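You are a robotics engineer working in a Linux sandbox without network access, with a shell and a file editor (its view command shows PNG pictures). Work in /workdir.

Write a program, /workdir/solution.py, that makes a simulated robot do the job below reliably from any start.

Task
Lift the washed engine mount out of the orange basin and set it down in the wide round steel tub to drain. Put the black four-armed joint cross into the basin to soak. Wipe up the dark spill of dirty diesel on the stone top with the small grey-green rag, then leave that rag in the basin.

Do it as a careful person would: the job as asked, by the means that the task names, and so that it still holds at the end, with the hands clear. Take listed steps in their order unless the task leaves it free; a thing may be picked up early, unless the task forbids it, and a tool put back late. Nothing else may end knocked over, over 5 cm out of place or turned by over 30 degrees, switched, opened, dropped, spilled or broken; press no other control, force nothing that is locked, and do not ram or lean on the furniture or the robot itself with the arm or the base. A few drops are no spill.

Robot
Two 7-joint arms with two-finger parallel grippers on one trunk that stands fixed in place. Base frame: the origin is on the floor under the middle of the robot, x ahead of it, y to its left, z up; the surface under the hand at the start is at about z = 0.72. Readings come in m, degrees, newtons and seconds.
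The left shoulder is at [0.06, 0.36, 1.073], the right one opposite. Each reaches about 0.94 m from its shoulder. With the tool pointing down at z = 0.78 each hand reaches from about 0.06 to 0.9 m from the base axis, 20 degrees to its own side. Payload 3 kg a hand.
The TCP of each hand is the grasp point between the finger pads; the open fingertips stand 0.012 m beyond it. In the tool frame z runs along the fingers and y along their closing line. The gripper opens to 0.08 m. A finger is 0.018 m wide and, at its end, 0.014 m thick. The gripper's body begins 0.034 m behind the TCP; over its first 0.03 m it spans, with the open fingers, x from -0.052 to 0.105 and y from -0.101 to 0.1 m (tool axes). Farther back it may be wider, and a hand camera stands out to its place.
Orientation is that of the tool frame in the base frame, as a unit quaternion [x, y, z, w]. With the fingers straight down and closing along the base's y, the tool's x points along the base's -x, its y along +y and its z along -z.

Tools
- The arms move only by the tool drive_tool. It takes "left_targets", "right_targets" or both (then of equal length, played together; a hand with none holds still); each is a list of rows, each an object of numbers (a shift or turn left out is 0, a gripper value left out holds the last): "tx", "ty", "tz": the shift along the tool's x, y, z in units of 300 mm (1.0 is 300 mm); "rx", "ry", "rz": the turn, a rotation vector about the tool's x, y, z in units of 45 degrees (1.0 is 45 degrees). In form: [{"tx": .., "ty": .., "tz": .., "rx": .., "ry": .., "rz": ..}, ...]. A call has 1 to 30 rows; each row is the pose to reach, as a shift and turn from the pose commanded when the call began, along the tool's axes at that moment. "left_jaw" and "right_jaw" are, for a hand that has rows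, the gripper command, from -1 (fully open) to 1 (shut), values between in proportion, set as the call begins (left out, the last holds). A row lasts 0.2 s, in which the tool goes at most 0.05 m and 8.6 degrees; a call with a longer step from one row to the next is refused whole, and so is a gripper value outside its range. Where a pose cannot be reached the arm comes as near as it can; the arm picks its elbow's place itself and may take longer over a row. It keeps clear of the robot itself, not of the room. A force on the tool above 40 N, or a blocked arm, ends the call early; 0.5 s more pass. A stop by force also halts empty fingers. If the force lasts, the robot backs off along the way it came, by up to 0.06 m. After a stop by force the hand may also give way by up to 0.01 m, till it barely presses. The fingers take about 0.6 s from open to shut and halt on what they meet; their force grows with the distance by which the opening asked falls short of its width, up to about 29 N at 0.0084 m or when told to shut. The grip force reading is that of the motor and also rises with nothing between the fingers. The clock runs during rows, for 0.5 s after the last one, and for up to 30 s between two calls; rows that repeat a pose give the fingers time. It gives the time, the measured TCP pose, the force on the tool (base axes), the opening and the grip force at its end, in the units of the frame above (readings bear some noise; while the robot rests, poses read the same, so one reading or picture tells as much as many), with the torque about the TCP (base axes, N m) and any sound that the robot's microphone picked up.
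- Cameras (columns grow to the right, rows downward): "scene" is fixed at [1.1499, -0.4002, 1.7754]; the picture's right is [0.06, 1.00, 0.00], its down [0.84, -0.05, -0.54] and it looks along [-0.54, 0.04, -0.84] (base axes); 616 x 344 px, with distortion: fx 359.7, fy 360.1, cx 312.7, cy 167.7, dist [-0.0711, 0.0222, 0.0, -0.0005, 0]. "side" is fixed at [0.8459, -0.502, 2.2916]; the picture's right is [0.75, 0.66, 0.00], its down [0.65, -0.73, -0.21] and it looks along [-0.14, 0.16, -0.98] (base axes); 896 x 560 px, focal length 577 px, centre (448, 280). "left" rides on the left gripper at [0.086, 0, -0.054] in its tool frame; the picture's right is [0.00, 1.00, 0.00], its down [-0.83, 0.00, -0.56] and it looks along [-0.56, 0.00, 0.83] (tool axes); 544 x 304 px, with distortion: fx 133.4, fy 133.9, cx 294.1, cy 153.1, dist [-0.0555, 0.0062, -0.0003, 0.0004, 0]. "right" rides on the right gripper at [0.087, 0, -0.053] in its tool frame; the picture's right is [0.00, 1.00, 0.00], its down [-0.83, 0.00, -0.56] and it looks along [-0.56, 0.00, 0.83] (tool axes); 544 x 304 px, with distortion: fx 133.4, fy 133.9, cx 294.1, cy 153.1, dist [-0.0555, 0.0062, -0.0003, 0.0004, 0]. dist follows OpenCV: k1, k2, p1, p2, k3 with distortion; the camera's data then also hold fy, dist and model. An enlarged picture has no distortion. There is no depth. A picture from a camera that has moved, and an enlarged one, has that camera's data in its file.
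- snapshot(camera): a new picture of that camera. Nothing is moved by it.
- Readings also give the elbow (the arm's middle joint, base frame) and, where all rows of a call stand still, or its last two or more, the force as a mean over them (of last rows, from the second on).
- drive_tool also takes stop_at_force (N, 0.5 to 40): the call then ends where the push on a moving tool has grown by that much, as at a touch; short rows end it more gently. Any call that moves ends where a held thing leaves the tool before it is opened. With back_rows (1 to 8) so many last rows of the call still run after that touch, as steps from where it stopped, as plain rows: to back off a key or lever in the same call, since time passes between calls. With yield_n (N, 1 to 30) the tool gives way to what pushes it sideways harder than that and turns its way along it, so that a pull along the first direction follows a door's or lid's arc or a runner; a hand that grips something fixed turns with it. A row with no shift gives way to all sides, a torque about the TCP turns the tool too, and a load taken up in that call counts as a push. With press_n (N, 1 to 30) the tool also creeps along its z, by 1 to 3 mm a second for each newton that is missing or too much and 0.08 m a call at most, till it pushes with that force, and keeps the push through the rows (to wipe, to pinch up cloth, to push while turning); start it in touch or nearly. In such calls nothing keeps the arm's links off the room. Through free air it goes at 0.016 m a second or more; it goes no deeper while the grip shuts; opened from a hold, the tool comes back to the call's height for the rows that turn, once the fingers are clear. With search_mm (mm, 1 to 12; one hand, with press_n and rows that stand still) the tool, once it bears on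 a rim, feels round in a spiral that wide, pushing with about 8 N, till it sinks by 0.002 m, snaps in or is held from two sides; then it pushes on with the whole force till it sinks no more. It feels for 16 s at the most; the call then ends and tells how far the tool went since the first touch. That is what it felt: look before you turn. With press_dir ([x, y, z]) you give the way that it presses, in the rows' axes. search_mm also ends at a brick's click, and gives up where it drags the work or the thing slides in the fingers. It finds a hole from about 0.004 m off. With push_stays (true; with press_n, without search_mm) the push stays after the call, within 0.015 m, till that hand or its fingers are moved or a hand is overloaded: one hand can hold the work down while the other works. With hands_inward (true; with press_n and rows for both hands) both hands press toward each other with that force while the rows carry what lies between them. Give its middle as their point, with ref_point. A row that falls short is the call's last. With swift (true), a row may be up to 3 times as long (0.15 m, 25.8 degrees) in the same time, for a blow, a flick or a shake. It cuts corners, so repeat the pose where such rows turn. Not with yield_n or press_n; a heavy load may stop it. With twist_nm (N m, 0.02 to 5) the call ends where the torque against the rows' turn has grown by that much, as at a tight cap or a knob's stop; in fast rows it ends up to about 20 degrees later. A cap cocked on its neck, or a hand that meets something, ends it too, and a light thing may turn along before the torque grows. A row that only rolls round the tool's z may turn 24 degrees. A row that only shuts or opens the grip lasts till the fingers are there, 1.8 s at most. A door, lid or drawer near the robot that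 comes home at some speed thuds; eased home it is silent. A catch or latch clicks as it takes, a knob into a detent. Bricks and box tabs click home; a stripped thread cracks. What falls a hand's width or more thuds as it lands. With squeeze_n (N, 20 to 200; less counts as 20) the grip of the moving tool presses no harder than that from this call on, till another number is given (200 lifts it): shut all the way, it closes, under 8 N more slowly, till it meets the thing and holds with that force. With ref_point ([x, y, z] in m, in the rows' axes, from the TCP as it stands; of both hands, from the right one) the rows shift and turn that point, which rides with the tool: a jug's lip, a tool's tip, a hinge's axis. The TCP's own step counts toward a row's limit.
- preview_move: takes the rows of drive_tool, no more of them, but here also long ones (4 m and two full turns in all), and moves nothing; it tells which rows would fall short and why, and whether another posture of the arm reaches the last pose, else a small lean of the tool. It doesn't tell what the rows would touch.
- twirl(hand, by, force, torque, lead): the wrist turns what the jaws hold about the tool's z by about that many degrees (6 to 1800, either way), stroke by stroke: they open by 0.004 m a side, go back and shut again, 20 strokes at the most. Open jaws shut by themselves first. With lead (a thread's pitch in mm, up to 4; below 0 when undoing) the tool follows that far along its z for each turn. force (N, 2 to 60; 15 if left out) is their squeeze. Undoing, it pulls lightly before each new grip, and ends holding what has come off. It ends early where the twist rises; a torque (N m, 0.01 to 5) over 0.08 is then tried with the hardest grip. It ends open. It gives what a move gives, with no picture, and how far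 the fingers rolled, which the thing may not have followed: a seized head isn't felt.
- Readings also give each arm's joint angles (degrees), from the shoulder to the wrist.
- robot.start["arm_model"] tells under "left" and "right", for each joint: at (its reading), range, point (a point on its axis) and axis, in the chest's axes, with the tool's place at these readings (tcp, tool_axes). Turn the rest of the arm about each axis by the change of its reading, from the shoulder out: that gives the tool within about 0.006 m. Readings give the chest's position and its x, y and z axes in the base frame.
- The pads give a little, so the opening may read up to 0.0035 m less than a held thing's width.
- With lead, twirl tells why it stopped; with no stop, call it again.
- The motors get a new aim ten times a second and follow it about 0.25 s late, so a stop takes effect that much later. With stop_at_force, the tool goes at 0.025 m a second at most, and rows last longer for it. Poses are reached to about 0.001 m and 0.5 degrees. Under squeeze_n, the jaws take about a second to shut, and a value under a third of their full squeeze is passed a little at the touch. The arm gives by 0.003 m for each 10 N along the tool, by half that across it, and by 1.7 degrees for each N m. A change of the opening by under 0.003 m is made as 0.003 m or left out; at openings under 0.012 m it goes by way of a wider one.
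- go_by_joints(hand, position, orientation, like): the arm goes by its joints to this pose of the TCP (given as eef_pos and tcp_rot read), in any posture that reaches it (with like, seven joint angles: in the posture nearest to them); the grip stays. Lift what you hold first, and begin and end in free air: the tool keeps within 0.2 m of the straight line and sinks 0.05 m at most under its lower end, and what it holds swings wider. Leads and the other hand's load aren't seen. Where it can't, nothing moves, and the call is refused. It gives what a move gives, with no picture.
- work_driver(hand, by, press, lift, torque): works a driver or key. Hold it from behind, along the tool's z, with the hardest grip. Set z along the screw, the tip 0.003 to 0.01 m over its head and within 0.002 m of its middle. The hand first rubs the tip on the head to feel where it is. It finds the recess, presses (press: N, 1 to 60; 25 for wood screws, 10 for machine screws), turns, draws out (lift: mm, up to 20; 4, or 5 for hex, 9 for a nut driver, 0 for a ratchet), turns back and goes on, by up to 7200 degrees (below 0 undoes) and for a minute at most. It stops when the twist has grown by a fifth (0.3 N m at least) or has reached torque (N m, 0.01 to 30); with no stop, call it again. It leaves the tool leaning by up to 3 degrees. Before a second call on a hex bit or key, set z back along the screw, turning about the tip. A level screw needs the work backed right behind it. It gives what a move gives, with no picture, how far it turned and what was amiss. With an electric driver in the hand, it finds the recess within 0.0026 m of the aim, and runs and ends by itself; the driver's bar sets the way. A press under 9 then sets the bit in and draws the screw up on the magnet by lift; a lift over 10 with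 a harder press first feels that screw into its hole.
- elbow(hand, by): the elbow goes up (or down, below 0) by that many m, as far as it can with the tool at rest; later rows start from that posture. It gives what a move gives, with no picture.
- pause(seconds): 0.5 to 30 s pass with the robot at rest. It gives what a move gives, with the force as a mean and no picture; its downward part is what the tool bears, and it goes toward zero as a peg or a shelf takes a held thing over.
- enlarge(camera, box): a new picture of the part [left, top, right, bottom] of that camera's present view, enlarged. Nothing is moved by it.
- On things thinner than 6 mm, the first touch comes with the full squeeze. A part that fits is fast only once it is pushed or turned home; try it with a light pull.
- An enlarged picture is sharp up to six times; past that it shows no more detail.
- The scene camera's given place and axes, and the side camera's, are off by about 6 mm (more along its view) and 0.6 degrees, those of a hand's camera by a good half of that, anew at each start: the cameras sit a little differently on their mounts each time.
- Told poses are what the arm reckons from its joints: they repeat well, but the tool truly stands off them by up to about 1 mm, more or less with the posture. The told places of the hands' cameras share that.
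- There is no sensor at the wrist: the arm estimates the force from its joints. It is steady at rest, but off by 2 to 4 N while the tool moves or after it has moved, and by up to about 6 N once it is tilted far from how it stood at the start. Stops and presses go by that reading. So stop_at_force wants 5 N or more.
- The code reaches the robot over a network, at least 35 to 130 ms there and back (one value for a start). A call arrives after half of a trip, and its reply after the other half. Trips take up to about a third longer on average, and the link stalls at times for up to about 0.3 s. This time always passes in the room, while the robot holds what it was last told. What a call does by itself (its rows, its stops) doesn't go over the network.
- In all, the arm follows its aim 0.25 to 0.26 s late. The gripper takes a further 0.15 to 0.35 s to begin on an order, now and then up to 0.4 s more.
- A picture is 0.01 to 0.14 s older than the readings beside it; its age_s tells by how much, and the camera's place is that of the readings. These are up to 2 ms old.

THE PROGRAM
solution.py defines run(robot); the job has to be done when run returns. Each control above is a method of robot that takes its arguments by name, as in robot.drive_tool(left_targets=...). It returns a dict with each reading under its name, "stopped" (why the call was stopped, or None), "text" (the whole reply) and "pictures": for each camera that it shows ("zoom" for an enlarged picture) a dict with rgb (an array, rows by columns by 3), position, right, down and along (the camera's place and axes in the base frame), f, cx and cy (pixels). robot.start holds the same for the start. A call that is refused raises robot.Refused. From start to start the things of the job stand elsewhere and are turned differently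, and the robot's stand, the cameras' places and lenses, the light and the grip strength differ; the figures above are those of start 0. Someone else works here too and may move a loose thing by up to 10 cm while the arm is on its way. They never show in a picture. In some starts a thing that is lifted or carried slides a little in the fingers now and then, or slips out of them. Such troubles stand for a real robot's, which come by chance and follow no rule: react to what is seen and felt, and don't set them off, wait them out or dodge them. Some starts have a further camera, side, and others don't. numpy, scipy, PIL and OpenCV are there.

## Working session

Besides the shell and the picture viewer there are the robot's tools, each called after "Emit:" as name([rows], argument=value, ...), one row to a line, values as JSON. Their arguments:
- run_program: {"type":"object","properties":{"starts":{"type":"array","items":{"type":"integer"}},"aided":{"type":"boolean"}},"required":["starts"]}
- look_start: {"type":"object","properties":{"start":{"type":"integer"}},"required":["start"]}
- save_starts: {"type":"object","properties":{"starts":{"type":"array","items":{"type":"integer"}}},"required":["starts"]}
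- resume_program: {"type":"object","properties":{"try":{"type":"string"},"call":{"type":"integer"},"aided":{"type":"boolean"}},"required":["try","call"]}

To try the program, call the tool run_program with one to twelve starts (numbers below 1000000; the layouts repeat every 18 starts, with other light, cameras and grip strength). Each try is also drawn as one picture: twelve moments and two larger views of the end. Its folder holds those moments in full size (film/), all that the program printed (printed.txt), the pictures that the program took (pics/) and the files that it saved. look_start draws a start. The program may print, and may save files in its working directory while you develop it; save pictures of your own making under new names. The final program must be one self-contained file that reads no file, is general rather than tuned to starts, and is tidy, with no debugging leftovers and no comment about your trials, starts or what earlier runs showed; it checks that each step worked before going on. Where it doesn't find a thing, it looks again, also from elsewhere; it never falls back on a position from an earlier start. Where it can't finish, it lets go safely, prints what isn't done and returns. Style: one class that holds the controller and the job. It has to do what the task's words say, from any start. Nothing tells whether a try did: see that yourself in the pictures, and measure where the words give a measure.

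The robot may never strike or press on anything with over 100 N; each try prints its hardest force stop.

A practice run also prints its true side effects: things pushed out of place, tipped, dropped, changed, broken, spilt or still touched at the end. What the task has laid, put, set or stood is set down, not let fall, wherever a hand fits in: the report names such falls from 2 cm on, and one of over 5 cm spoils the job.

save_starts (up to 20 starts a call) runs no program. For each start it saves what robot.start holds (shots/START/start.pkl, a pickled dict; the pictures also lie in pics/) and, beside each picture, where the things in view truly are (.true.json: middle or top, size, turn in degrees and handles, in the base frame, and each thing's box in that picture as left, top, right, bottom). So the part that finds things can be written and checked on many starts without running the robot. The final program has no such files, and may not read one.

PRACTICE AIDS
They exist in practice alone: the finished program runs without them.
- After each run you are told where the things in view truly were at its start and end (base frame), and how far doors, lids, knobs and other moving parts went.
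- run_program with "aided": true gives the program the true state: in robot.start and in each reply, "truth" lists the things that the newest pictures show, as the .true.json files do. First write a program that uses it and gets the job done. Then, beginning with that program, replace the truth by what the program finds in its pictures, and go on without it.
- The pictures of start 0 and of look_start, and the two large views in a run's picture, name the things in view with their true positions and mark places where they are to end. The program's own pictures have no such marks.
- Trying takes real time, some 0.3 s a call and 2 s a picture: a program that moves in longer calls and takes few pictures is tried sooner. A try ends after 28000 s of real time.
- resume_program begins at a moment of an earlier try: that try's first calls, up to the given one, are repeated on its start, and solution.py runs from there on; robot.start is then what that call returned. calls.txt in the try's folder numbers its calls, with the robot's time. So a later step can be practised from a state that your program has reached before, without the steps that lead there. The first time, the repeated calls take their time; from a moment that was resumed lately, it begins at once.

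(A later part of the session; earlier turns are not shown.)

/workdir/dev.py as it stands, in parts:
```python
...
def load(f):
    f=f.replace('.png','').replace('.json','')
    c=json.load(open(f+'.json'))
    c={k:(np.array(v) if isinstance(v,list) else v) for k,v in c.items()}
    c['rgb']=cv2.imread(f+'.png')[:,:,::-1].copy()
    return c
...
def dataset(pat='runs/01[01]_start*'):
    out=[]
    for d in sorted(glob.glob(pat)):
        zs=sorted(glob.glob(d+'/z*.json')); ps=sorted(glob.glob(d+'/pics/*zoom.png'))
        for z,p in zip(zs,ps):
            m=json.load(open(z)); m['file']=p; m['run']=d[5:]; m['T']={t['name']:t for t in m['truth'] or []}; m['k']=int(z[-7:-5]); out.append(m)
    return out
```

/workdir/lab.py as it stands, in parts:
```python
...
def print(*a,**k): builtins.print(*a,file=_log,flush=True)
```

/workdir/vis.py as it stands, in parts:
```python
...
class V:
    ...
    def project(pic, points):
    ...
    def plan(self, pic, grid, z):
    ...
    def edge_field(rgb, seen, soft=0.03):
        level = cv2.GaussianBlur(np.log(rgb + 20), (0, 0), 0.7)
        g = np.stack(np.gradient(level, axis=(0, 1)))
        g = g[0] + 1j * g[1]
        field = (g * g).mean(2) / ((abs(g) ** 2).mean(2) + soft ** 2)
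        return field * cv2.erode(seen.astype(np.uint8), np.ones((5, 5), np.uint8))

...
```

View /workdir/v/a.png

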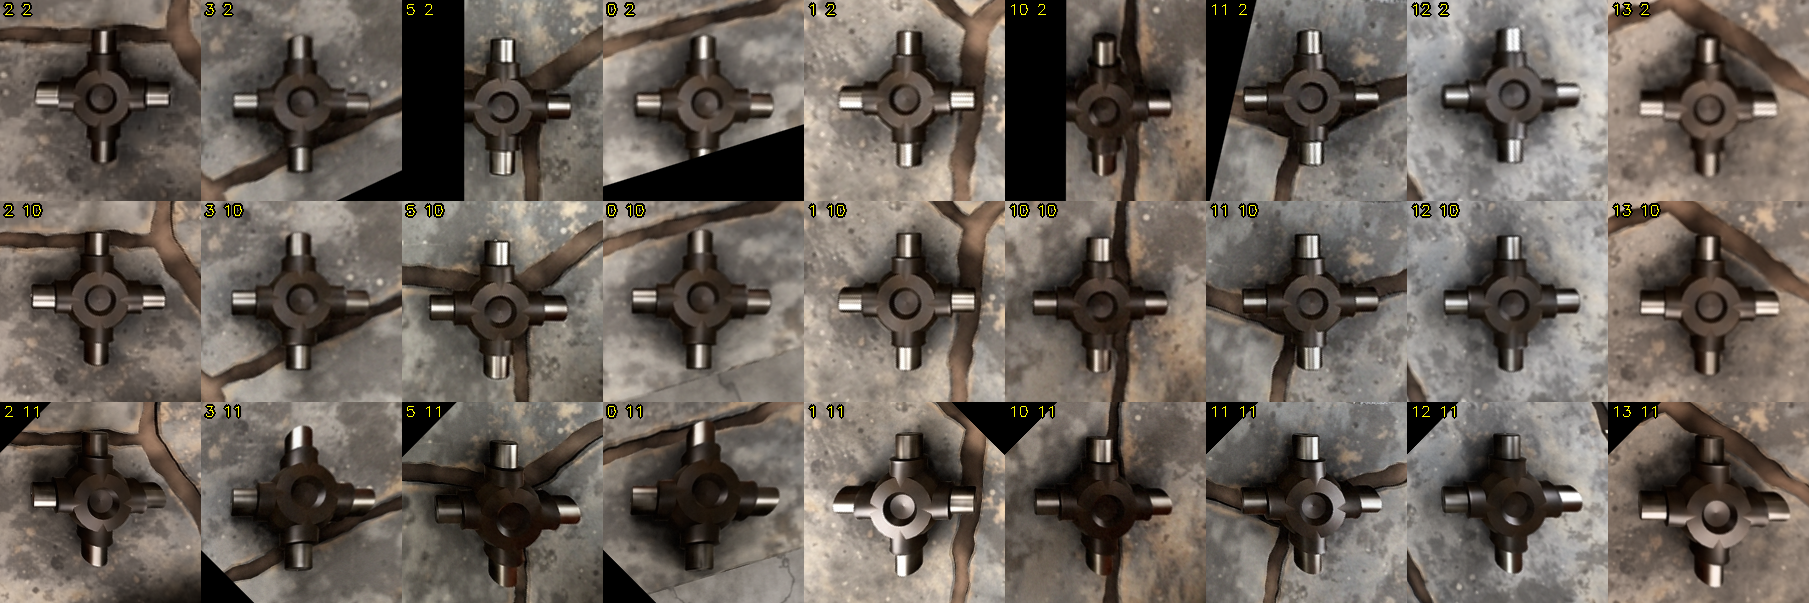

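```bash
cd /workdir; cat >> vis.py <<'E'

    def cross(self, pic, centre, half, cell=0.001, dbg=False):
        grid = self.grid(centre, np.add(half, 0.06), cell)
        rgb, seen = self.plan(pic, grid, 0.740)
        field = self.edge_field(rgb, seen, 0.04)
        level = cv2.GaussianBlur(np.log(rgb.mean(2) + 15), (0, 0), 0.001 / cell)
        local = self.grid((0, 0), 0.056, cell) @ [1, 1j]
        disc = (abs(local) < 0.054) / (abs(local) < 0.054).sum()
        mean = fftconvolve(level, disc, "same")
        spread = np.sqrt(np.maximum(fftconvolve(level ** 2, disc, "same") - mean ** 2, 0) + 0.12 ** 2)
        out = (abs(grid - centre[:2]) > half).any(2) | (fftconvolve(seen, disc, "same") < 0.85)
        best = []; parts=[]
        for yaw in range(0, 90, 5):
            turn = np.exp(1j * np.radians(yaw))
            q = local / turn
            lo, hi = np.minimum(abs(q.real), abs(q.imag)), np.maximum(abs(q.real), abs(q.imag))
            look = -np.clip((0.040 - abs(q)) / 0.018, 0, 1) * 0.8
            look[(lo < 0.012) & (hi < 0.031) | (abs(q) < 0.023)] = -1
            look[(lo < 0.011) & (hi >= 0.031) & (hi < 0.049)] = -0.6
            look[(lo < 0.005) & (hi > 0.032) & (hi < 0.046)] = 0.3
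            look -= (look * disc).sum()
            look /= np.sqrt((look ** 2 * disc).sum())
            shade = fftconvolve(level, look * disc, "same") / spread
            streaks = []
            for t in turn * np.array([1, 1j, -1, -1j]):
                a = -local / t
                pin = (a.real > 0.033) & (a.real < 0.045) & (abs(a.imag) < 0.009)
                streaks.append(fftconvolve((field * np.conj((1j * t) ** 2)).real, pin / pin.sum(), "same"))
            streaks = np.sort(streaks, axis=0)
            st = 0.5*streaks.mean(0)+0.5*streaks[:2].mean(0)
            score = 0.5 * shade + 0.5 * st
            score[out] = -1
            best.append(score); parts.append((shade,st))
        best = np.array(best)
        k, *i = np.unravel_index(best.argmax(), best.shape); i = tuple(i)
        far = np.linalg.norm(grid - grid[i], axis=2) > 0.05
        return grid[i], 5 * k, best.max(), best.max(0)[far].max()
E
cat > t4.py <<'E'
from dev import *
from vis import *
import time,collections
v=V(); D=dataset(); R=collections.defaultdict(list)
for m in D:
    if m['tag'] in('cross','survey') and 'universal joint cross' in m['T']:
        t=m['T']['universal joint cross']; c=np.array(t['centre'][:2]); pic=load(m['file'])
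        u,w,_=v.project(pic,[*c,0.735])
        if not(30<u<514 and 30<w<277): continue
        p,y,s,o=v.cross(pic,c+[0.02,0.01],0.13 if m['tag']=='cross' else 0.4,0.001 if m['tag']=='cross' else 0.002)
        R[m['tag'],m['cam'],min(m['k'],11)].append((1000*np.linalg.norm(p-c),(y-t['yaw']+45)%90-45,s,o))
for k,r in R.items():
    print(k,' '.join(f'{a:.0f},{b:.0f},{c:.2f}/{d:.2f}' for a,b,c,d in r))
E
time python3 t4.py
```

```text
('survey', 'right', 1) 7,0,0.50/0.38 2,0,0.57/0.36 4,-3,0.47/0.44 4,0,0.56/0.35 3,3,0.59/0.38 2,2,0.52/0.41 2,-1,0.59/0.35 8,2,0.54/0.33 3,-1,0.66/0.35
('survey', 'right', 2) 4,0,0.59/0.36 4,0,0.64/0.33 3,-3,0.52/0.34 3,0,0.62/0.34 3,2,0.62/0.37 3,3,0.63/0.33 3,2,0.54/0.38 4,-1,0.48/0.32 7,-3,0.74/0.39 4,-1,0.63/0.34
('survey', 'right', 3) 7,0,0.53/0.33 4,0,0.49/0.35 7,2,0.54/0.33 7,-2,0.61/0.32 4,-3,0.57/0.32 10,-3,0.49/0.35
('cross', 'right', 10) 4,0,0.65/0.33 2,0,0.70/0.18 6,0,0.73/0.31 3,-3,0.73/0.24 3,0,0.63/0.28 4,0,0.71/0.27 1,2,0.62/0.25 1,3,0.71/0.28 1,2,0.61/0.25 4,0,0.71/0.32 6,-1,0.68/0.18 0,-1,0.64/0.18 4,0,0.70/0.27 7,-3,0.64/0.24 2,-1,0.71/0.17
('cross', 'right', 11) 6,0,0.53/0.26 3,0,0.63/0.33 4,0,0.63/0.17 5,2,0.62/0.29 5,0,0.42/0.30 4,0,0.69/0.25 1,2,0.52/0.30 2,3,0.60/0.30 1,2,0.43/0.26 3,0,0.64/0.18 4,-1,0.53/0.28 2,-1,0.50/0.30 4,0,0.60/0.28 6,2,0.42/0.31 4,2,0.47/0.31 2,-3,0.66/0.24 4,-3,0.62/0.24
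real	0m34.056s
user	0m32.351s
sys	0m1.854s
```

```bash
cd /workdir && ls && cat lab.py && cat exp7.py
```

```text
dev.py
exp1.py
exp2.py
exp3.py
exp4.py
exp5.py
exp6.py
exp7.py
lab.py
pics
runs
sh.py
shots
solution.py
sp.py
start0
t1.py
t2.py
t3.py
t4.py
t5.py
truth.py
v
vis.py
import numpy as np, cv2, pickle, time
from scipy.spatial.transform import Rotation as Rot
def proj(c,p):
    d=np.array(p)-c['position']; z=d@c['along']; x=d@c['right']/z; y=d@c['down']/z
    if 'dist' in c:
        k=c['dist']; r=x*x+y*y; s=1+k[0]*r+k[1]*r*r; x*=s; y*=s
    return c['cx']+c['f']*x, c['cy']+c['f']*y, z
def down(yaw,tilt=0):
    return Rot.from_euler('z',yaw,degrees=True)*Rot.from_euler('y',-tilt,degrees=True)*Rot.from_quat([0,1,0,0])
def U(a): return np.array([np.cos(np.radians(a)),np.sin(np.radians(a)),0])
class Lab:
    def __init__(s,robot):
        s.r=robot; s.S=dict(robot.start); s.cams=dict(robot.start.get('pictures',{})); s.T={}; s.n=0; s.take(robot.start)
    def take(s,R):
        for t in R.get('truth',[]) or []: s.T[t['name']]=t
        s.S.update({k:v for k,v in R.items()})
        for k,v in R.get('pictures',{}).items(): s.cams[k]=v
        return R
    def pose(s,h='right'): return np.array(s.S[h+'_eef_pos']),Rot.from_quat(s.S[h+'_tcp_rot'])
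    def rows(s,way,h='right',step=0.04,turn=7.5):
        p0,R0=s.pose(h); p,R=p0,R0; out=[]
        for q,Q in way:
            q=np.array(q,float); Q=R if Q is None else Q
            w=(R.inv()*Q).as_rotvec(); n=max(1,int(np.ceil(max(np.linalg.norm(q-p)/step,np.degrees(np.linalg.norm(w))/turn))))
            for i in range(1,n+1):
                t=R0.inv().apply(p+(q-p)*i/n-p0)/0.3; r=(R0.inv()*R*Rot.from_rotvec(w*i/n)).as_rotvec(degrees=True)/45
                out.append(dict(zip(('tx','ty','tz','rx','ry','rz'),map(float,[*t,*r]))))
            p,R=q,Q
        return out
    def say(s,tag,h='right'):
        S=s.S; print(f"{tag:12s} t={S['time']:.1f} p={S[h+'_eef_pos']} F={S[h+'_wrist_force']} Tq={S[h+'_torque']} o={S[h+'_opening']} g={S[h+'_finger_force']} stop={S['stopped']}")
    def go(s,way,h='right',step=0.04,jaw=None,tag='',**kw):
        if jaw is not None: kw[h+'_jaw']=jaw
        R=s.take(s.r.drive_tool(**{h+'_targets':s.rows(way,h,step)},**kw)); s.say(tag,h); return R
    def jaw(s,j,n=5,h='right',tag='jaw',**kw):
        R=s.take(s.r.drive_tool(**{h+'_targets':[{'tx':0.}]*n,h+'_jaw':j},**kw)); s.say(tag,h); return R
    def zoom(s,cam,p,r):
        if cam in('left','right'):
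            P,R=s.pose(cam); c=dict(s.cams[cam]); c.update(position=P+R.apply([0.087,0,-0.053]),right=R.apply([0,1,0]),down=R.apply([-.827,0,-.562]),along=R.apply([-.562,0,.827]))
        else: c=s.cams[cam]
        u,v,d=proj(c,p); h=c['f']*r/d
        try: return s.take(s.r.enlarge(camera=cam,box=[int(u-h),int(v-h),int(u+h),int(v+h)]))['pictures']['zoom']
        except s.r.Refused as e: print('refused',e)
_log=open('log.txt','w')
import builtins
def print(*a,**k): builtins.print(*a,file=_log,flush=True)
def run(robot):
    L=Lab(robot); T=L.T
    L.take(robot.pause(seconds=0.5))
    p,Q=L.pose(); N='engine mount' if p[2]>0.8 else 'universal joint cross'
    for k in range(1,12):
        L.go([(p+[0,0,0.016*k],Q)],step=0.008,tag='lift')
        L.take(robot.snapshot(camera='right')); t=T[N]; print('     ',t['centre'],t['yaw'],t['tilt'],t['foot_top_z'])
        if L.S['right_opening']<0.01: break
```

```bash
cd /workdir && cat vis.py && cat dev.py truth.py sh.py sp.py
```

```text
import cv2, numpy as np
from scipy.signal import fftconvolve
TOP=0.72
class V:
    @staticmethod
    def project(pic, points):
        d = np.asarray(points, float) - pic["position"]
        depth = d @ pic["along"]
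        safe = np.maximum(depth, 1e-3)
        x, y = d @ pic["right"] / safe, d @ pic["down"] / safe
        if "dist" in pic:
            k1, k2, p1, p2, k3 = pic["dist"]
            r = np.minimum(x * x + y * y, 9.0)
            s = 1 + r * (k1 + r * (k2 + r * k3))
            x, y = (x * s + 2 * p1 * x * y + p2 * (r + 2 * x * x),
                    y * s + 2 * p2 * x * y + p1 * (r + 2 * y * y))
        return pic["cx"] + pic["f"] * x, pic["cy"] + pic.get("fy", pic["f"]) * y, depth

    @staticmethod
    def grid(centre, half, cell):
        hx, hy = np.broadcast_to(half, 2)
        xs = centre[0] + cell * np.arange(-round(hx / cell), round(hx / cell) + 1)
        ys = centre[1] + cell * np.arange(-round(hy / cell), round(hy / cell) + 1)
        return np.stack(np.meshgrid(xs, ys, indexing="ij"), -1)

    def plan(self, pic, grid, z):
        points = np.dstack([grid, np.full(grid.shape[:2], z)])
        u, v, depth = self.project(pic, points)
        h, w = pic["rgb"].shape[:2]
        seen = (depth > 0.02) & (u > 1) & (u < w - 1) & (v > 1) & (v < h - 1)
        rgb = pic["rgb"].astype(np.float32)
        if seen.any():
            pixels = pic["f"] * (grid[1, 0, 0] - grid[0, 0, 0]) / np.median(depth[seen])
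            if pixels > 1.3:
                rgb = cv2.GaussianBlur(rgb, (0, 0), 0.4 * pixels)
        flat = cv2.remap(rgb, (u - 0.5).astype(np.float32), (v - 0.5).astype(np.float32), cv2.INTER_LINEAR, borderMode=cv2.BORDER_REPLICATE)
        return flat, seen

    @staticmethod
    def edge_field(rgb, seen, soft=0.03):
        level = cv2.GaussianBlur(np.log(rgb + 20), (0, 0), 0.7)
        g = np.stack(np.gradient(level, axis=(0, 1)))
        g = g[0] + 1j * g[1]
        field = (g * g).mean(2) / ((abs(g) ** 2).mean(2) + soft ** 2)
        return field * cv2.erode(seen.astype(np.uint8), np.ones((5, 5), np.uint8))

    @staticmethod
    def edge_score(field, outline, cell):
        """outline: complex points, complex normals"""
        points, normals = outline
        n = int(np.abs(points).max() / cell) + 2
        kernel = np.zeros((2 * n + 1, 2 * n + 1), complex)
        i, j = points.real / cell + n, points.imag / cell + n
        for di in (0, 1):
            for dj in (0, 1):
                a, b = np.floor(i).astype(int) + di, np.floor(j).astype(int) + dj
                np.add.at(kernel, (a, b), (1 - abs(i - a)) * (1 - abs(j - b)) * np.conj(normals ** 2))
        return fftconvolve(field, kernel[::-1, ::-1], "same").real / len(points)

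    @staticmethod
    def circles(*radii):
        ray = np.exp(2j * np.pi * np.arange(720) / 720)
        return np.concatenate([r * ray for r in radii]), np.tile(ray, len(radii))

    @staticmethod
    def segments(*ends):
        points, normals = [], []
        for a, b in ends:
            n = max(2, int(abs(b - a) / 0.001))
            points.append(a + (b - a) * (np.arange(n) + 0.5) / n)
            normals.append(np.full(n, 1j * (b - a) / abs(b - a)))
        return np.concatenate(points), np.concatenate(normals)

    def vessel(self, kind, pics, centre, half, cell, slack):
        grid = self.grid(centre, np.add(half, 0.25), cell)
        z, radii = (0.858, (0.2095, 0.2205)) if kind == "basin" else (0.801, (0.1465, 0.155))
        total = 0
        for pic in pics:
            rgb, seen = self.plan(pic, grid, z)
            score = self.edge_score(self.edge_field(rgb, seen, 0.04), self.circles(*radii), cell)
            k = 2 * round(slack / cell) + 1
            total = total + cv2.dilate(score, np.ones((k, k), np.uint8)) + 0.2 * cv2.blur(score,(k,k))
        total = total / (1.2*len(pics))
        total[(abs(grid - centre[:2]) > half).any(2)] = -1
        i = np.unravel_index(total.argmax(), total.shape)
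        far = np.linalg.norm(grid - grid[i], axis=2) > 0.05
        return grid[i], total[i], total[far].max()

    def mount(self, pic, centre, half, yaws):
        cell = 0.001
        grid = self.grid(centre, half + 0.085, cell)
        rgb, seen = self.plan(pic, grid, 0.862)
        level = np.log(rgb.min(2) + 15)
        n = level.shape[0]
        best = []
        for yaw in yaws:
            M = cv2.getRotationMatrix2D((n // 2, n // 2), 90 - yaw, 1)
            a = cv2.warpAffine(level, M, (n, n), borderMode=cv2.BORDER_REPLICATE)
            ok = cv2.warpAffine(seen.astype(np.float32), M, (n, n)) > 0.99
            a = cv2.blur(a, (5, 3))
            up, dn = a - np.roll(a, 5, 0), a - np.roll(a, -5, 0)
            ridge = np.clip(np.minimum(up, dn) / 0.4, -0.3, 1) * 0.5 + 0.25 * (np.clip(up / 0.5, -0.5, 1) + np.clip(dn / 0.5, -0.5, 1))
            ridge *= cv2.erode(ok.astype(np.uint8), np.ones((13, 5), np.uint8))
            k = np.zeros((1, 161), np.float32); k[0, 17:144] = 1 / 127; k[0, :15] = k[0, -15:] = -1 / 127
            bar = cv2.filter2D(ridge, -1, k, borderType=cv2.BORDER_CONSTANT)
            p, q = np.roll(bar, 22, 0), np.roll(bar, -22, 0)
            score = 0.5 * np.minimum(p, q) + 0.25 * (p + q)
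            score = cv2.warpAffine(score, M, (n, n), flags=cv2.INTER_LINEAR | cv2.WARP_INVERSE_MAP)
            score[np.linalg.norm(grid - centre[:2], axis=2) > half] = -1
            i = np.unravel_index(score.argmax(), score.shape)
            best.append((score[i], grid[i], yaw))
        best.sort(key=lambda b: -b[0])
        s, p, y = best[0]
        other = [b[0] for b in best if abs((b[2] - y + 90) % 180 - 90) > 15]
        return p, y, s, max(other, default=0)

    def cross(self, pic, centre, half, cell=0.001):
        grid = self.grid(centre, np.add(half, 0.06), cell)
        rgb, seen = self.plan(pic, grid, 0.735)
        field = self.edge_field(rgb, seen, 0.05)
        level = np.log(rgb.mean(2) + 15)
        arm = self.segments(*[(a + s * 1j * w, b + s * 1j * w) for s in (1, -1) for a, b, w in ((0.019, 0.030, 0.0115), (0.031, 0.046, 0.009))], (0.047 - 0.008j, 0.047 + 0.008j), (0.0305 - 0.008j, 0.0305 + 0.008j))
        local = self.grid((0, 0), 0.056, cell) @ [1, 1j]
        best = []
        out = (abs(grid - centre[:2]) > half).any(2)
        for yaw in range(0, 90, 5):
            turns = np.exp(1j * np.radians(yaw + np.arange(4) * 90))
            arms = np.array([self.edge_score(field, (arm[0] * t, arm[1] * t), cell) for t in turns])
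            q = local / turns[0]
            lo, hi = np.minimum(abs(q.real), abs(q.imag)), np.maximum(abs(q.real), abs(q.imag))
            body = (lo < 0.010) & (hi < 0.03) & (hi > 0.012)
            gaps = (lo > 0.018) & (abs(q) < 0.052)
            dark = fftconvolve(level, gaps / gaps.sum() - body / body.sum(), "same")
            score = 0.5 * arms.mean(0) + 0.5 * arms.min(0) + 0.3 * np.clip(dark, -1, 0.6)
            score[out] = -1
            best.append(score)
        best = np.array(best)
        k, *i = np.unravel_index(best.argmax(), best.shape); i = tuple(i)
        far = np.linalg.norm(grid - grid[i], axis=2) > 0.05
        return grid[i], 5 * k, best.max(), best.max(0)[far].max()

    def cross(self, pic, centre, half, cell=0.001, dbg=False):
        grid = self.grid(centre, np.add(half, 0.06), cell)
        rgb, seen = self.plan(pic, grid, 0.740)
        field = self.edge_field(rgb, seen, 0.04)
        level = cv2.GaussianBlur(np.log(rgb.mean(2) + 15), (0, 0), 0.001 / cell)
        local = self.grid((0, 0), 0.056, cell) @ [1, 1j]
        disc = (abs(local) < 0.054) / (abs(local) < 0.054).sum()
        mean = fftconvolve(level, disc, "same")
        spread = np.sqrt(np.maximum(fftconvolve(level ** 2, disc, "same") - mean ** 2, 0) + 0.12 ** 2)
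        out = (abs(grid - centre[:2]) > half).any(2) | (fftconvolve(seen, disc, "same") < 0.85)
        best = []; parts=[]
        for yaw in range(0, 90, 5):
            turn = np.exp(1j * np.radians(yaw))
            q = local / turn
            lo, hi = np.minimum(abs(q.real), abs(q.imag)), np.maximum(abs(q.real), abs(q.imag))
            look = -np.clip((0.040 - abs(q)) / 0.018, 0, 1) * 0.8
            look[(lo < 0.012) & (hi < 0.031) | (abs(q) < 0.023)] = -1
            look[(lo < 0.011) & (hi >= 0.031) & (hi < 0.049)] = -0.6
            look[(lo < 0.005) & (hi > 0.032) & (hi < 0.046)] = 0.3
            look -= (look * disc).sum()
            look /= np.sqrt((look ** 2 * disc).sum())
            shade = fftconvolve(level, look * disc, "same") / spread
            streaks = []
            for t in turn * np.array([1, 1j, -1, -1j]):
                a = -local / t
                pin = (a.real > 0.033) & (a.real < 0.045) & (abs(a.imag) < 0.009)
                streaks.append(fftconvolve((field * np.conj((1j * t) ** 2)).real, pin / pin.sum(), "same"))
            streaks = np.sort(streaks, axis=0)
            st = 0.5*streaks.mean(0)+0.5*streaks[:2].mean(0)
            score = 0.5 * shade + 0.5 * st
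            score[out] = -1
            best.append(score); parts.append((shade,st))
        best = np.array(best)
        k, *i = np.unravel_index(best.argmax(), best.shape); i = tuple(i)
        far = np.linalg.norm(grid - grid[i], axis=2) > 0.05
        return grid[i], 5 * k, best.max(), best.max(0)[far].max()
import json,cv2,numpy as np,glob
def load(f):
    f=f.replace('.png','').replace('.json','')
    c=json.load(open(f+'.json'))
    c={k:(np.array(v) if isinstance(v,list) else v) for k,v in c.items()}
    c['rgb']=cv2.imread(f+'.png')[:,:,::-1].copy()
    return c
def proj(c,P):
    d=np.asarray(P,float)-c['position']; z=d@c['along']; zz=np.maximum(z,1e-3); x=d@c['right']/zz; y=d@c['down']/zz
    if 'dist' in c:
        k1,k2,p1,p2,k3=c['dist']; r=np.minimum(x*x+y*y,9); s=1+k1*r+k2*r*r+k3*r**3
        x,y=x*s+2*p1*x*y+p2*(r+2*x*x), y*s+p1*(r+2*y*y)+2*p2*x*y
    return np.stack([c['cx']+c['f']*x, c['cy']+c.get('fy',c['f'])*y],-1)
def ortho(c,ctr,z,half,res,yaw=0):
    # rows: +x down, cols: +y right
    n=int(round(half/res)); a=np.arange(-n,n+1)*res
    U,V=np.meshgrid(a,a,indexing='ij'); cs,sn=np.cos(np.radians(yaw)),np.sin(np.radians(yaw))
    P=np.stack([ctr[0]+cs*U-sn*V,ctr[1]+sn*U+cs*V,np.full_like(U,z)],-1)
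    uv=proj(c,P).astype(np.float32)
    return cv2.remap(c['rgb'],uv[...,0]-.5,uv[...,1]-.5,cv2.INTER_LINEAR)
def grid(im,res,step=0.01):
    im=im.copy(); n=im.shape[0]//2; s=step/res
    for k in range(-int(n/s),int(n/s)+1):
        i=int(round(n+k*s)); col=(255,255,0) if k==0 else ((0,255,255) if k%5==0 else (0,255,0))
        im[i,::4]=col; im[::4,i]=col
    return im
def sheet(ims,cols,path):
    h=max(i.shape[0] for i in ims); w=max(i.shape[1] for i in ims)
    rows=(len(ims)+cols-1)//cols; S=np.zeros((rows*h,cols*w,3),np.uint8)
    for k,i in enumerate(ims):
        if i.ndim==2: i=np.dstack([i]*3)
        S[k//cols*h:k//cols*h+i.shape[0],k%cols*w:k%cols*w+i.shape[1]]=i
    cv2.imwrite(path,S[:,:,::-1])
def label(im,t):
    im=np.ascontiguousarray(im); cv2.putText(im,str(t),(3,14),0,0.5,(0,0,0),3); cv2.putText(im,str(t),(3,14),0,0.5,(255,255,0),1); return im
import os
def dataset(pat='runs/01[01]_start*'):
    out=[]
    for d in sorted(glob.glob(pat)):
        zs=sorted(glob.glob(d+'/z*.json')); ps=sorted(glob.glob(d+'/pics/*zoom.png'))
        for z,p in zip(zs,ps):
            m=json.load(open(z)); m['file']=p; m['run']=d[5:]; m['T']={t['name']:t for t in m['truth'] or []}; m['k']=int(z[-7:-5]); out.append(m)
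    return out
import json,glob,pickle
def truth(s):
    T={}
    for f in sorted(glob.glob(f'shots/{s}/pics/*.true.json')):
        for t in json.load(open(f))['things']: T.setdefault(t['name'],t)
    return T
def start(s): return pickle.load(open(f'shots/{s}/start.pkl','rb'))
if __name__=='__main__':
  for s in range(18):
    T=truth(s); S=start(s)
    print(s,list(S['pictures']),S['left_eef_pos'],S['right_eef_pos'],S['chest position'], S['pictures']['scene']['position'])
    for n,t in T.items(): print('   ',{k:v for k,v in t.items() if k not in('box','own_corners')})
import sys,glob,os
from dev import *
d=glob.glob(f'runs/{sys.argv[1]}*')[0]; cols=int(sys.argv[2]); w=int(sys.argv[3])
fs=sorted(glob.glob(d+'/pics/*.png')); 
if len(sys.argv)>4: fs=[f for f in fs if os.path.basename(f)[:3] in [a.zfill(3) for a in sys.argv[4:]]]
else: fs=[f for f in fs if not os.path.basename(f).startswith('000')]
ims=[]
for f in fs:
    i=cv2.imread(f)[:,:,::-1]; ims.append(label(cv2.resize(i,(w,int(w*0.57)),interpolation=cv2.INTER_AREA),os.path.basename(f)[:-4]))
sheet(ims,cols,'v/a.png')
import sys
from dev import *
d=glob.glob(f'runs/{sys.argv[1]}*')[0]
fs=sorted(glob.glob(d+'/pics/*zoom.png'))
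c=(float(sys.argv[2]),float(sys.argv[3])) if len(sys.argv)>3 else (0.505,-0.103)
ims=[label(ortho(load(f),c,0.72,0.08,0.0005),f[-12:-4]) for f in fs[0::2]+fs[1::2]]
sheet(ims,(len(ims)+1)//2,'v/b.png')
```

```bash
cd /workdir && cat exp5.py; echo ------; cat exp6.py; echo -----; cat exp4.py; ls runs; ls runs/010_start0 runs/010_start0/pics
```

```text
def run(robot):
    L=Lab(robot); T=L.T
    L.take(robot.snapshot(camera='scene')); L.take(robot.snapshot(camera='side')); L.take(robot.snapshot(camera='right')); L.take(robot.pause(seconds=0.5))
    sp=np.array([0.505,-0.103,0.72]); z=0.7335
    def rag(): t=T['small rag']; print('   rag',t['centre'],t['corners'],t['top_z'],t['lies_open'])
    def look():
        p=L.pose()[0]
        L.go([([p[0],p[1],0.85],None),([sp[0]+.03,sp[1]+0.17,0.87],None)],step=0.03,tag='up')
        L.zoom('side',sp,0.08);L.zoom('right',sp,0.08); rag()
    for rnd in range(3):
        L.go([([sp[0],sp[1],0.85],None),([sp[0],sp[1],0.75],None)],step=0.03,tag='back')
        L.go([([sp[0],sp[1],z],None)],step=0.005,tag='low')
        L.jaw(-1)
        L.go([([sp[0],sp[1],0.77],None)],step=0.02,tag='up')
        L.jaw(0.7)
        L.go([([sp[0],sp[1],0.72],None)],step=0.005,tag='touch',stop_at_force=6)
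        zz=L.pose()[0][2]
        for dx in (-0.012,0.012):
            L.go([([sp[0]+dx,sp[1]+0.04,zz],None),([sp[0]+dx,sp[1]-0.04,zz],None),([sp[0],sp[1],zz],None)],step=0.008,tag='wipe',press_n=5)
        L.go([([sp[0],sp[1],0.78],None)],step=0.02,tag='up')
        L.jaw(-1)
        L.take(robot.snapshot(camera='right')); rag()
        c=T['small rag']['centre']
        L.go([([c[0],c[1],0.75],None)],step=0.03,tag='back')
        L.go([([c[0],c[1],0.72],None)],step=0.005,tag='touch',stop_at_force=6)
        L.jaw(1)
        look()
------
def run(robot):
    L=Lab(robot); T=L.T
    def show(n):
        t=T[n]; print('   ',n,t['centre'],t.get('yaw'),t.get('tilt'),t.get('foot_top_z'),t.get('corners'))
    def fresh(n):
        L.take(robot.snapshot(camera='right')); show(n); return dict(T[n])
    def Z(tag,cam,p,r):
        L.zoom(cam,p,r); L.n+=1; print('PIC',tag,cam)
        import json; json.dump({'tag':tag,'cam':cam,'truth':L.S.get('truth'),'pos':list(map(float,L.cams['zoom']['position'])),'f':L.cams['zoom']['f']},open(f'z{L.n:02d}.json','w'))
    L.go([([0.38,0.30,1.15],down(-45))],'left',tag='park')
    tub=np.array(T['catch tub']['centre']); basin=np.array(T['wash basin']['centre']); rag0=np.array(T['small rag']['centre']); sp=rag0+[-0.017,-0.128,0]
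    for y in (-0.55,-0.25,0.0):
        L.go([([0.42,y,1.12],down(0))],tag='survey'); L.take(robot.snapshot(camera='right'))
        Z('survey','right',[0.5,y,0.72],0.22)
    Z('rag','left',rag0+[0,-.07,0],0.15); Z('rag','scene',rag0+[0,-.07,0],0.15); Z('mount','scene',basin,0.2)
    for k in range(3):
        m=T['engine mount']; c=np.array(m['centre'])-0.017*U(m['yaw']-90); Q=down((m['yaw']+90)%180-90)
        L.go([([c[0],c[1],1.05],Q)],tag='above'); Z('mount','right',[c[0],c[1],0.86],0.14)
        L.go([([c[0],c[1],0.92],Q)],tag='hover'); Z('mount','right',[c[0],c[1],0.86],0.1)
        if np.linalg.norm(np.array(T['engine mount']['centre'])-m['centre'])>0.005: print('MOVED mount before hover'); continue
        L.go([([c[0],c[1],0.835],Q)],step=0.005,tag='down',stop_at_force=8)
        if np.linalg.norm(np.array(fresh('engine mount')['centre'])-m['centre'])>0.005:
            print('MOVED mount in descent'); L.go([([c[0],c[1],0.95],Q)],tag='up'); continue
        break
    L.jaw(1)
    L.go([([c[0],c[1],1.0],Q)],step=0.02,tag='lift'); fresh('engine mount')
    d=tub[:2]-[0.06,-0.36]; r=np.linalg.norm(d); t=tub[:2]-d/r*np.clip(r-0.78,0,0.05)
    if L.S['right_opening']>0.03:
        L.go([([t[0],t[1],1.0],down(0))],step=0.025,tag='carry'); fresh('engine mount'); show('catch tub')
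    if L.S['right_opening']>0.03 and not L.S['stopped']:
        L.go([([t[0],t[1],0.865],down(0))],step=0.02,tag='lower',stop_at_force=10); fresh('engine mount')
        if not L.S['stopped']: L.go([([t[0],t[1],0.82],down(0))],step=0.002,tag='touch',stop_at_force=8)
    else: print('LOST mount')
    L.jaw(-1)
    p=L.pose()[0]; L.go([([p[0],p[1],1.0],None)],step=0.025,tag='up'); fresh('engine mount')
    Z('mount_tub','right',[p[0],p[1],0.8],0.15)
    N='universal joint cross'
    for k in range(3):
        x=T[N]; c=np.array(x['centre']); 
        near=min((basin,0.2225),(tub,0.156),key=lambda o:np.linalg.norm(o[0][:2]-c[:2])-o[1])[0]; a=np.degrees(np.arctan2(*(near-c)[1::-1]))
        yaw=a+(x['yaw']+45-a+45)%90-45; Q=down(yaw)
        L.go([([c[0],c[1],0.98],Q)],tag='above'); Z('cross','right',c,0.14)
        L.go([([c[0],c[1],0.80],Q)],tag='hover'); Z('cross','right',c,0.08)
        if np.linalg.norm(np.array(T[N]['centre'])-c)>0.005: print('MOVED cross before hover'); continue
        L.go([([c[0],c[1],0.736],Q)],step=0.005,tag='down',stop_at_force=8)
        if np.linalg.norm(np.array(fresh(N)['centre'])-c)>0.005:
            print('MOVED cross in descent'); L.go([([c[0],c[1],0.95],Q)],tag='up'); continue
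        break
    L.jaw(1)
    L.go([([c[0],c[1],0.91],Q)],step=0.02,tag='lift'); fresh(N)
    b=basin+[0.04,0,0]
    if L.S['right_opening']>0.02:
        L.go([([b[0],b[1],0.91],down(0))],step=0.03,tag='carry'); fresh(N); show('wash basin')
    if L.S['right_opening']>0.02 and not L.S['stopped']:
        L.go([([b[0],b[1],0.765],down(0))],step=0.02,tag='lower')
        L.go([([b[0],b[1],0.72],down(0))],step=0.002,tag='touch',stop_at_force=6)
    else: print('LOST cross')
    L.jaw(-0.6)
    p=L.pose()[0]; L.go([([p[0],p[1],0.95],None)],step=0.03,tag='up',jaw=None); fresh(N)
    Z('basin','right',basin,0.15)
    N='small rag'
    for k in range(3):
        x=T[N]; c=np.array(x['centre']); K=np.array(x['corners']); e=max(K[1]-K[0],K[2]-K[1],key=np.linalg.norm); Q=down((np.degrees(np.arctan2(e[1],e[0]))+90)%180-90)
        L.go([([c[0],c[1],0.98],Q)],tag='above',jaw=-1); Z('rag','right',c+[0,-.05,0],0.14)
        L.go([([c[0],c[1],0.80],Q)],tag='hover'); Z('rag','right',c,0.08)
        if np.linalg.norm(np.array(T[N]['centre'])-c)>0.005: print('MOVED rag before hover'); continue
        L.go([([c[0],c[1],0.734],Q)],step=0.005,tag='down',stop_at_force=8)
        if np.linalg.norm(np.array(fresh(N)['centre'])-c)>0.005:
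            print('MOVED rag in descent'); L.go([([c[0],c[1],0.95],Q)],tag='up'); continue
        break
    L.jaw(1)
    L.go([([c[0],c[1],0.92],Q)],step=0.02,tag='lift'); fresh(N); Z('spill','right',sp,0.1); Z('spill','scene',sp,0.1); Z('spill','left',sp,0.1)
    L.go([([basin[0],basin[1]+0.05,0.92],down(0))],step=0.03,tag='carry'); fresh(N)
    L.go([([basin[0],basin[1]+0.05,0.765],down(0))],step=0.02,tag='lower'); fresh(N)
    L.jaw(-0.5)
    p=L.pose()[0]; L.go([([p[0],p[1],0.98],None)],step=0.03,tag='up'); fresh(N); Z('basin','right',basin,0.15)
-----
def run(robot):
    L=Lab(robot); T=L.T
    L.take(robot.snapshot(camera='scene')); L.take(robot.snapshot(camera='side')); L.take(robot.snapshot(camera='right')); L.take(robot.pause(seconds=0.5))
    sp=np.array([0.505,-0.103,0.72]); z=0.7335
    def rag(): t=T['small rag']; print('   rag',t['centre'],t['corners'],t['top_z'],t['lies_open'])
    def look():
        p=L.pose()[0]
        L.go([([p[0],p[1],0.85],None),([sp[0]+.03,sp[1]+0.17,0.87],None)],step=0.03,tag='up')
        L.zoom('side',sp,0.08);L.zoom('right',sp,0.08); rag()
    L.go([([sp[0],sp[1],z],None)],step=0.005,tag='low')
    L.jaw(-1)
    look()
    L.take(robot.pause(seconds=15)); L.zoom('side',sp,0.08);L.zoom('right',sp,0.08); rag()
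    L.go([([sp[0],sp[1],0.85],None),([sp[0],sp[1],0.76],None)],step=0.03,tag='back',jaw=0.8)
    L.go([([sp[0],sp[1],0.72],None)],step=0.005,tag='touch',stop_at_force=6)
    z=L.pose()[0][2]
    L.jaw(0.8,n=10,press_n=5,tag='press')
    z=L.pose()[0][2]
    L.go([([sp[0],sp[1]+0.04,z],None),([sp[0],sp[1]-0.04,z],None),([sp[0],sp[1],z],None)],step=0.008,tag='wipe',press_n=5)
    look()
    c=T['small rag']['centre']
    L.go([([c[0],c[1],0.85],None),([c[0],c[1],0.75],None)],step=0.03,tag='back',jaw=-1)
    L.go([([c[0],c[1],0.72],None)],step=0.005,tag='touch',stop_at_force=6)
    L.jaw(1)
    look()
003_start0
004_start0
005_start1
006_start4
007_start4
008_start4
009_start4
010_start2
010_start3
010_start5
011_start0
011_start1
011_start10
011_start11
011_start12
011_start13
011_start14
011_start15
011_start6
011_start7
011_start8
011_start9
012_start7
013_start12ls: cannot access 'runs/010_start0': No such file or directory
ls: cannot access 'runs/010_start0/pics': No such file or directory
```

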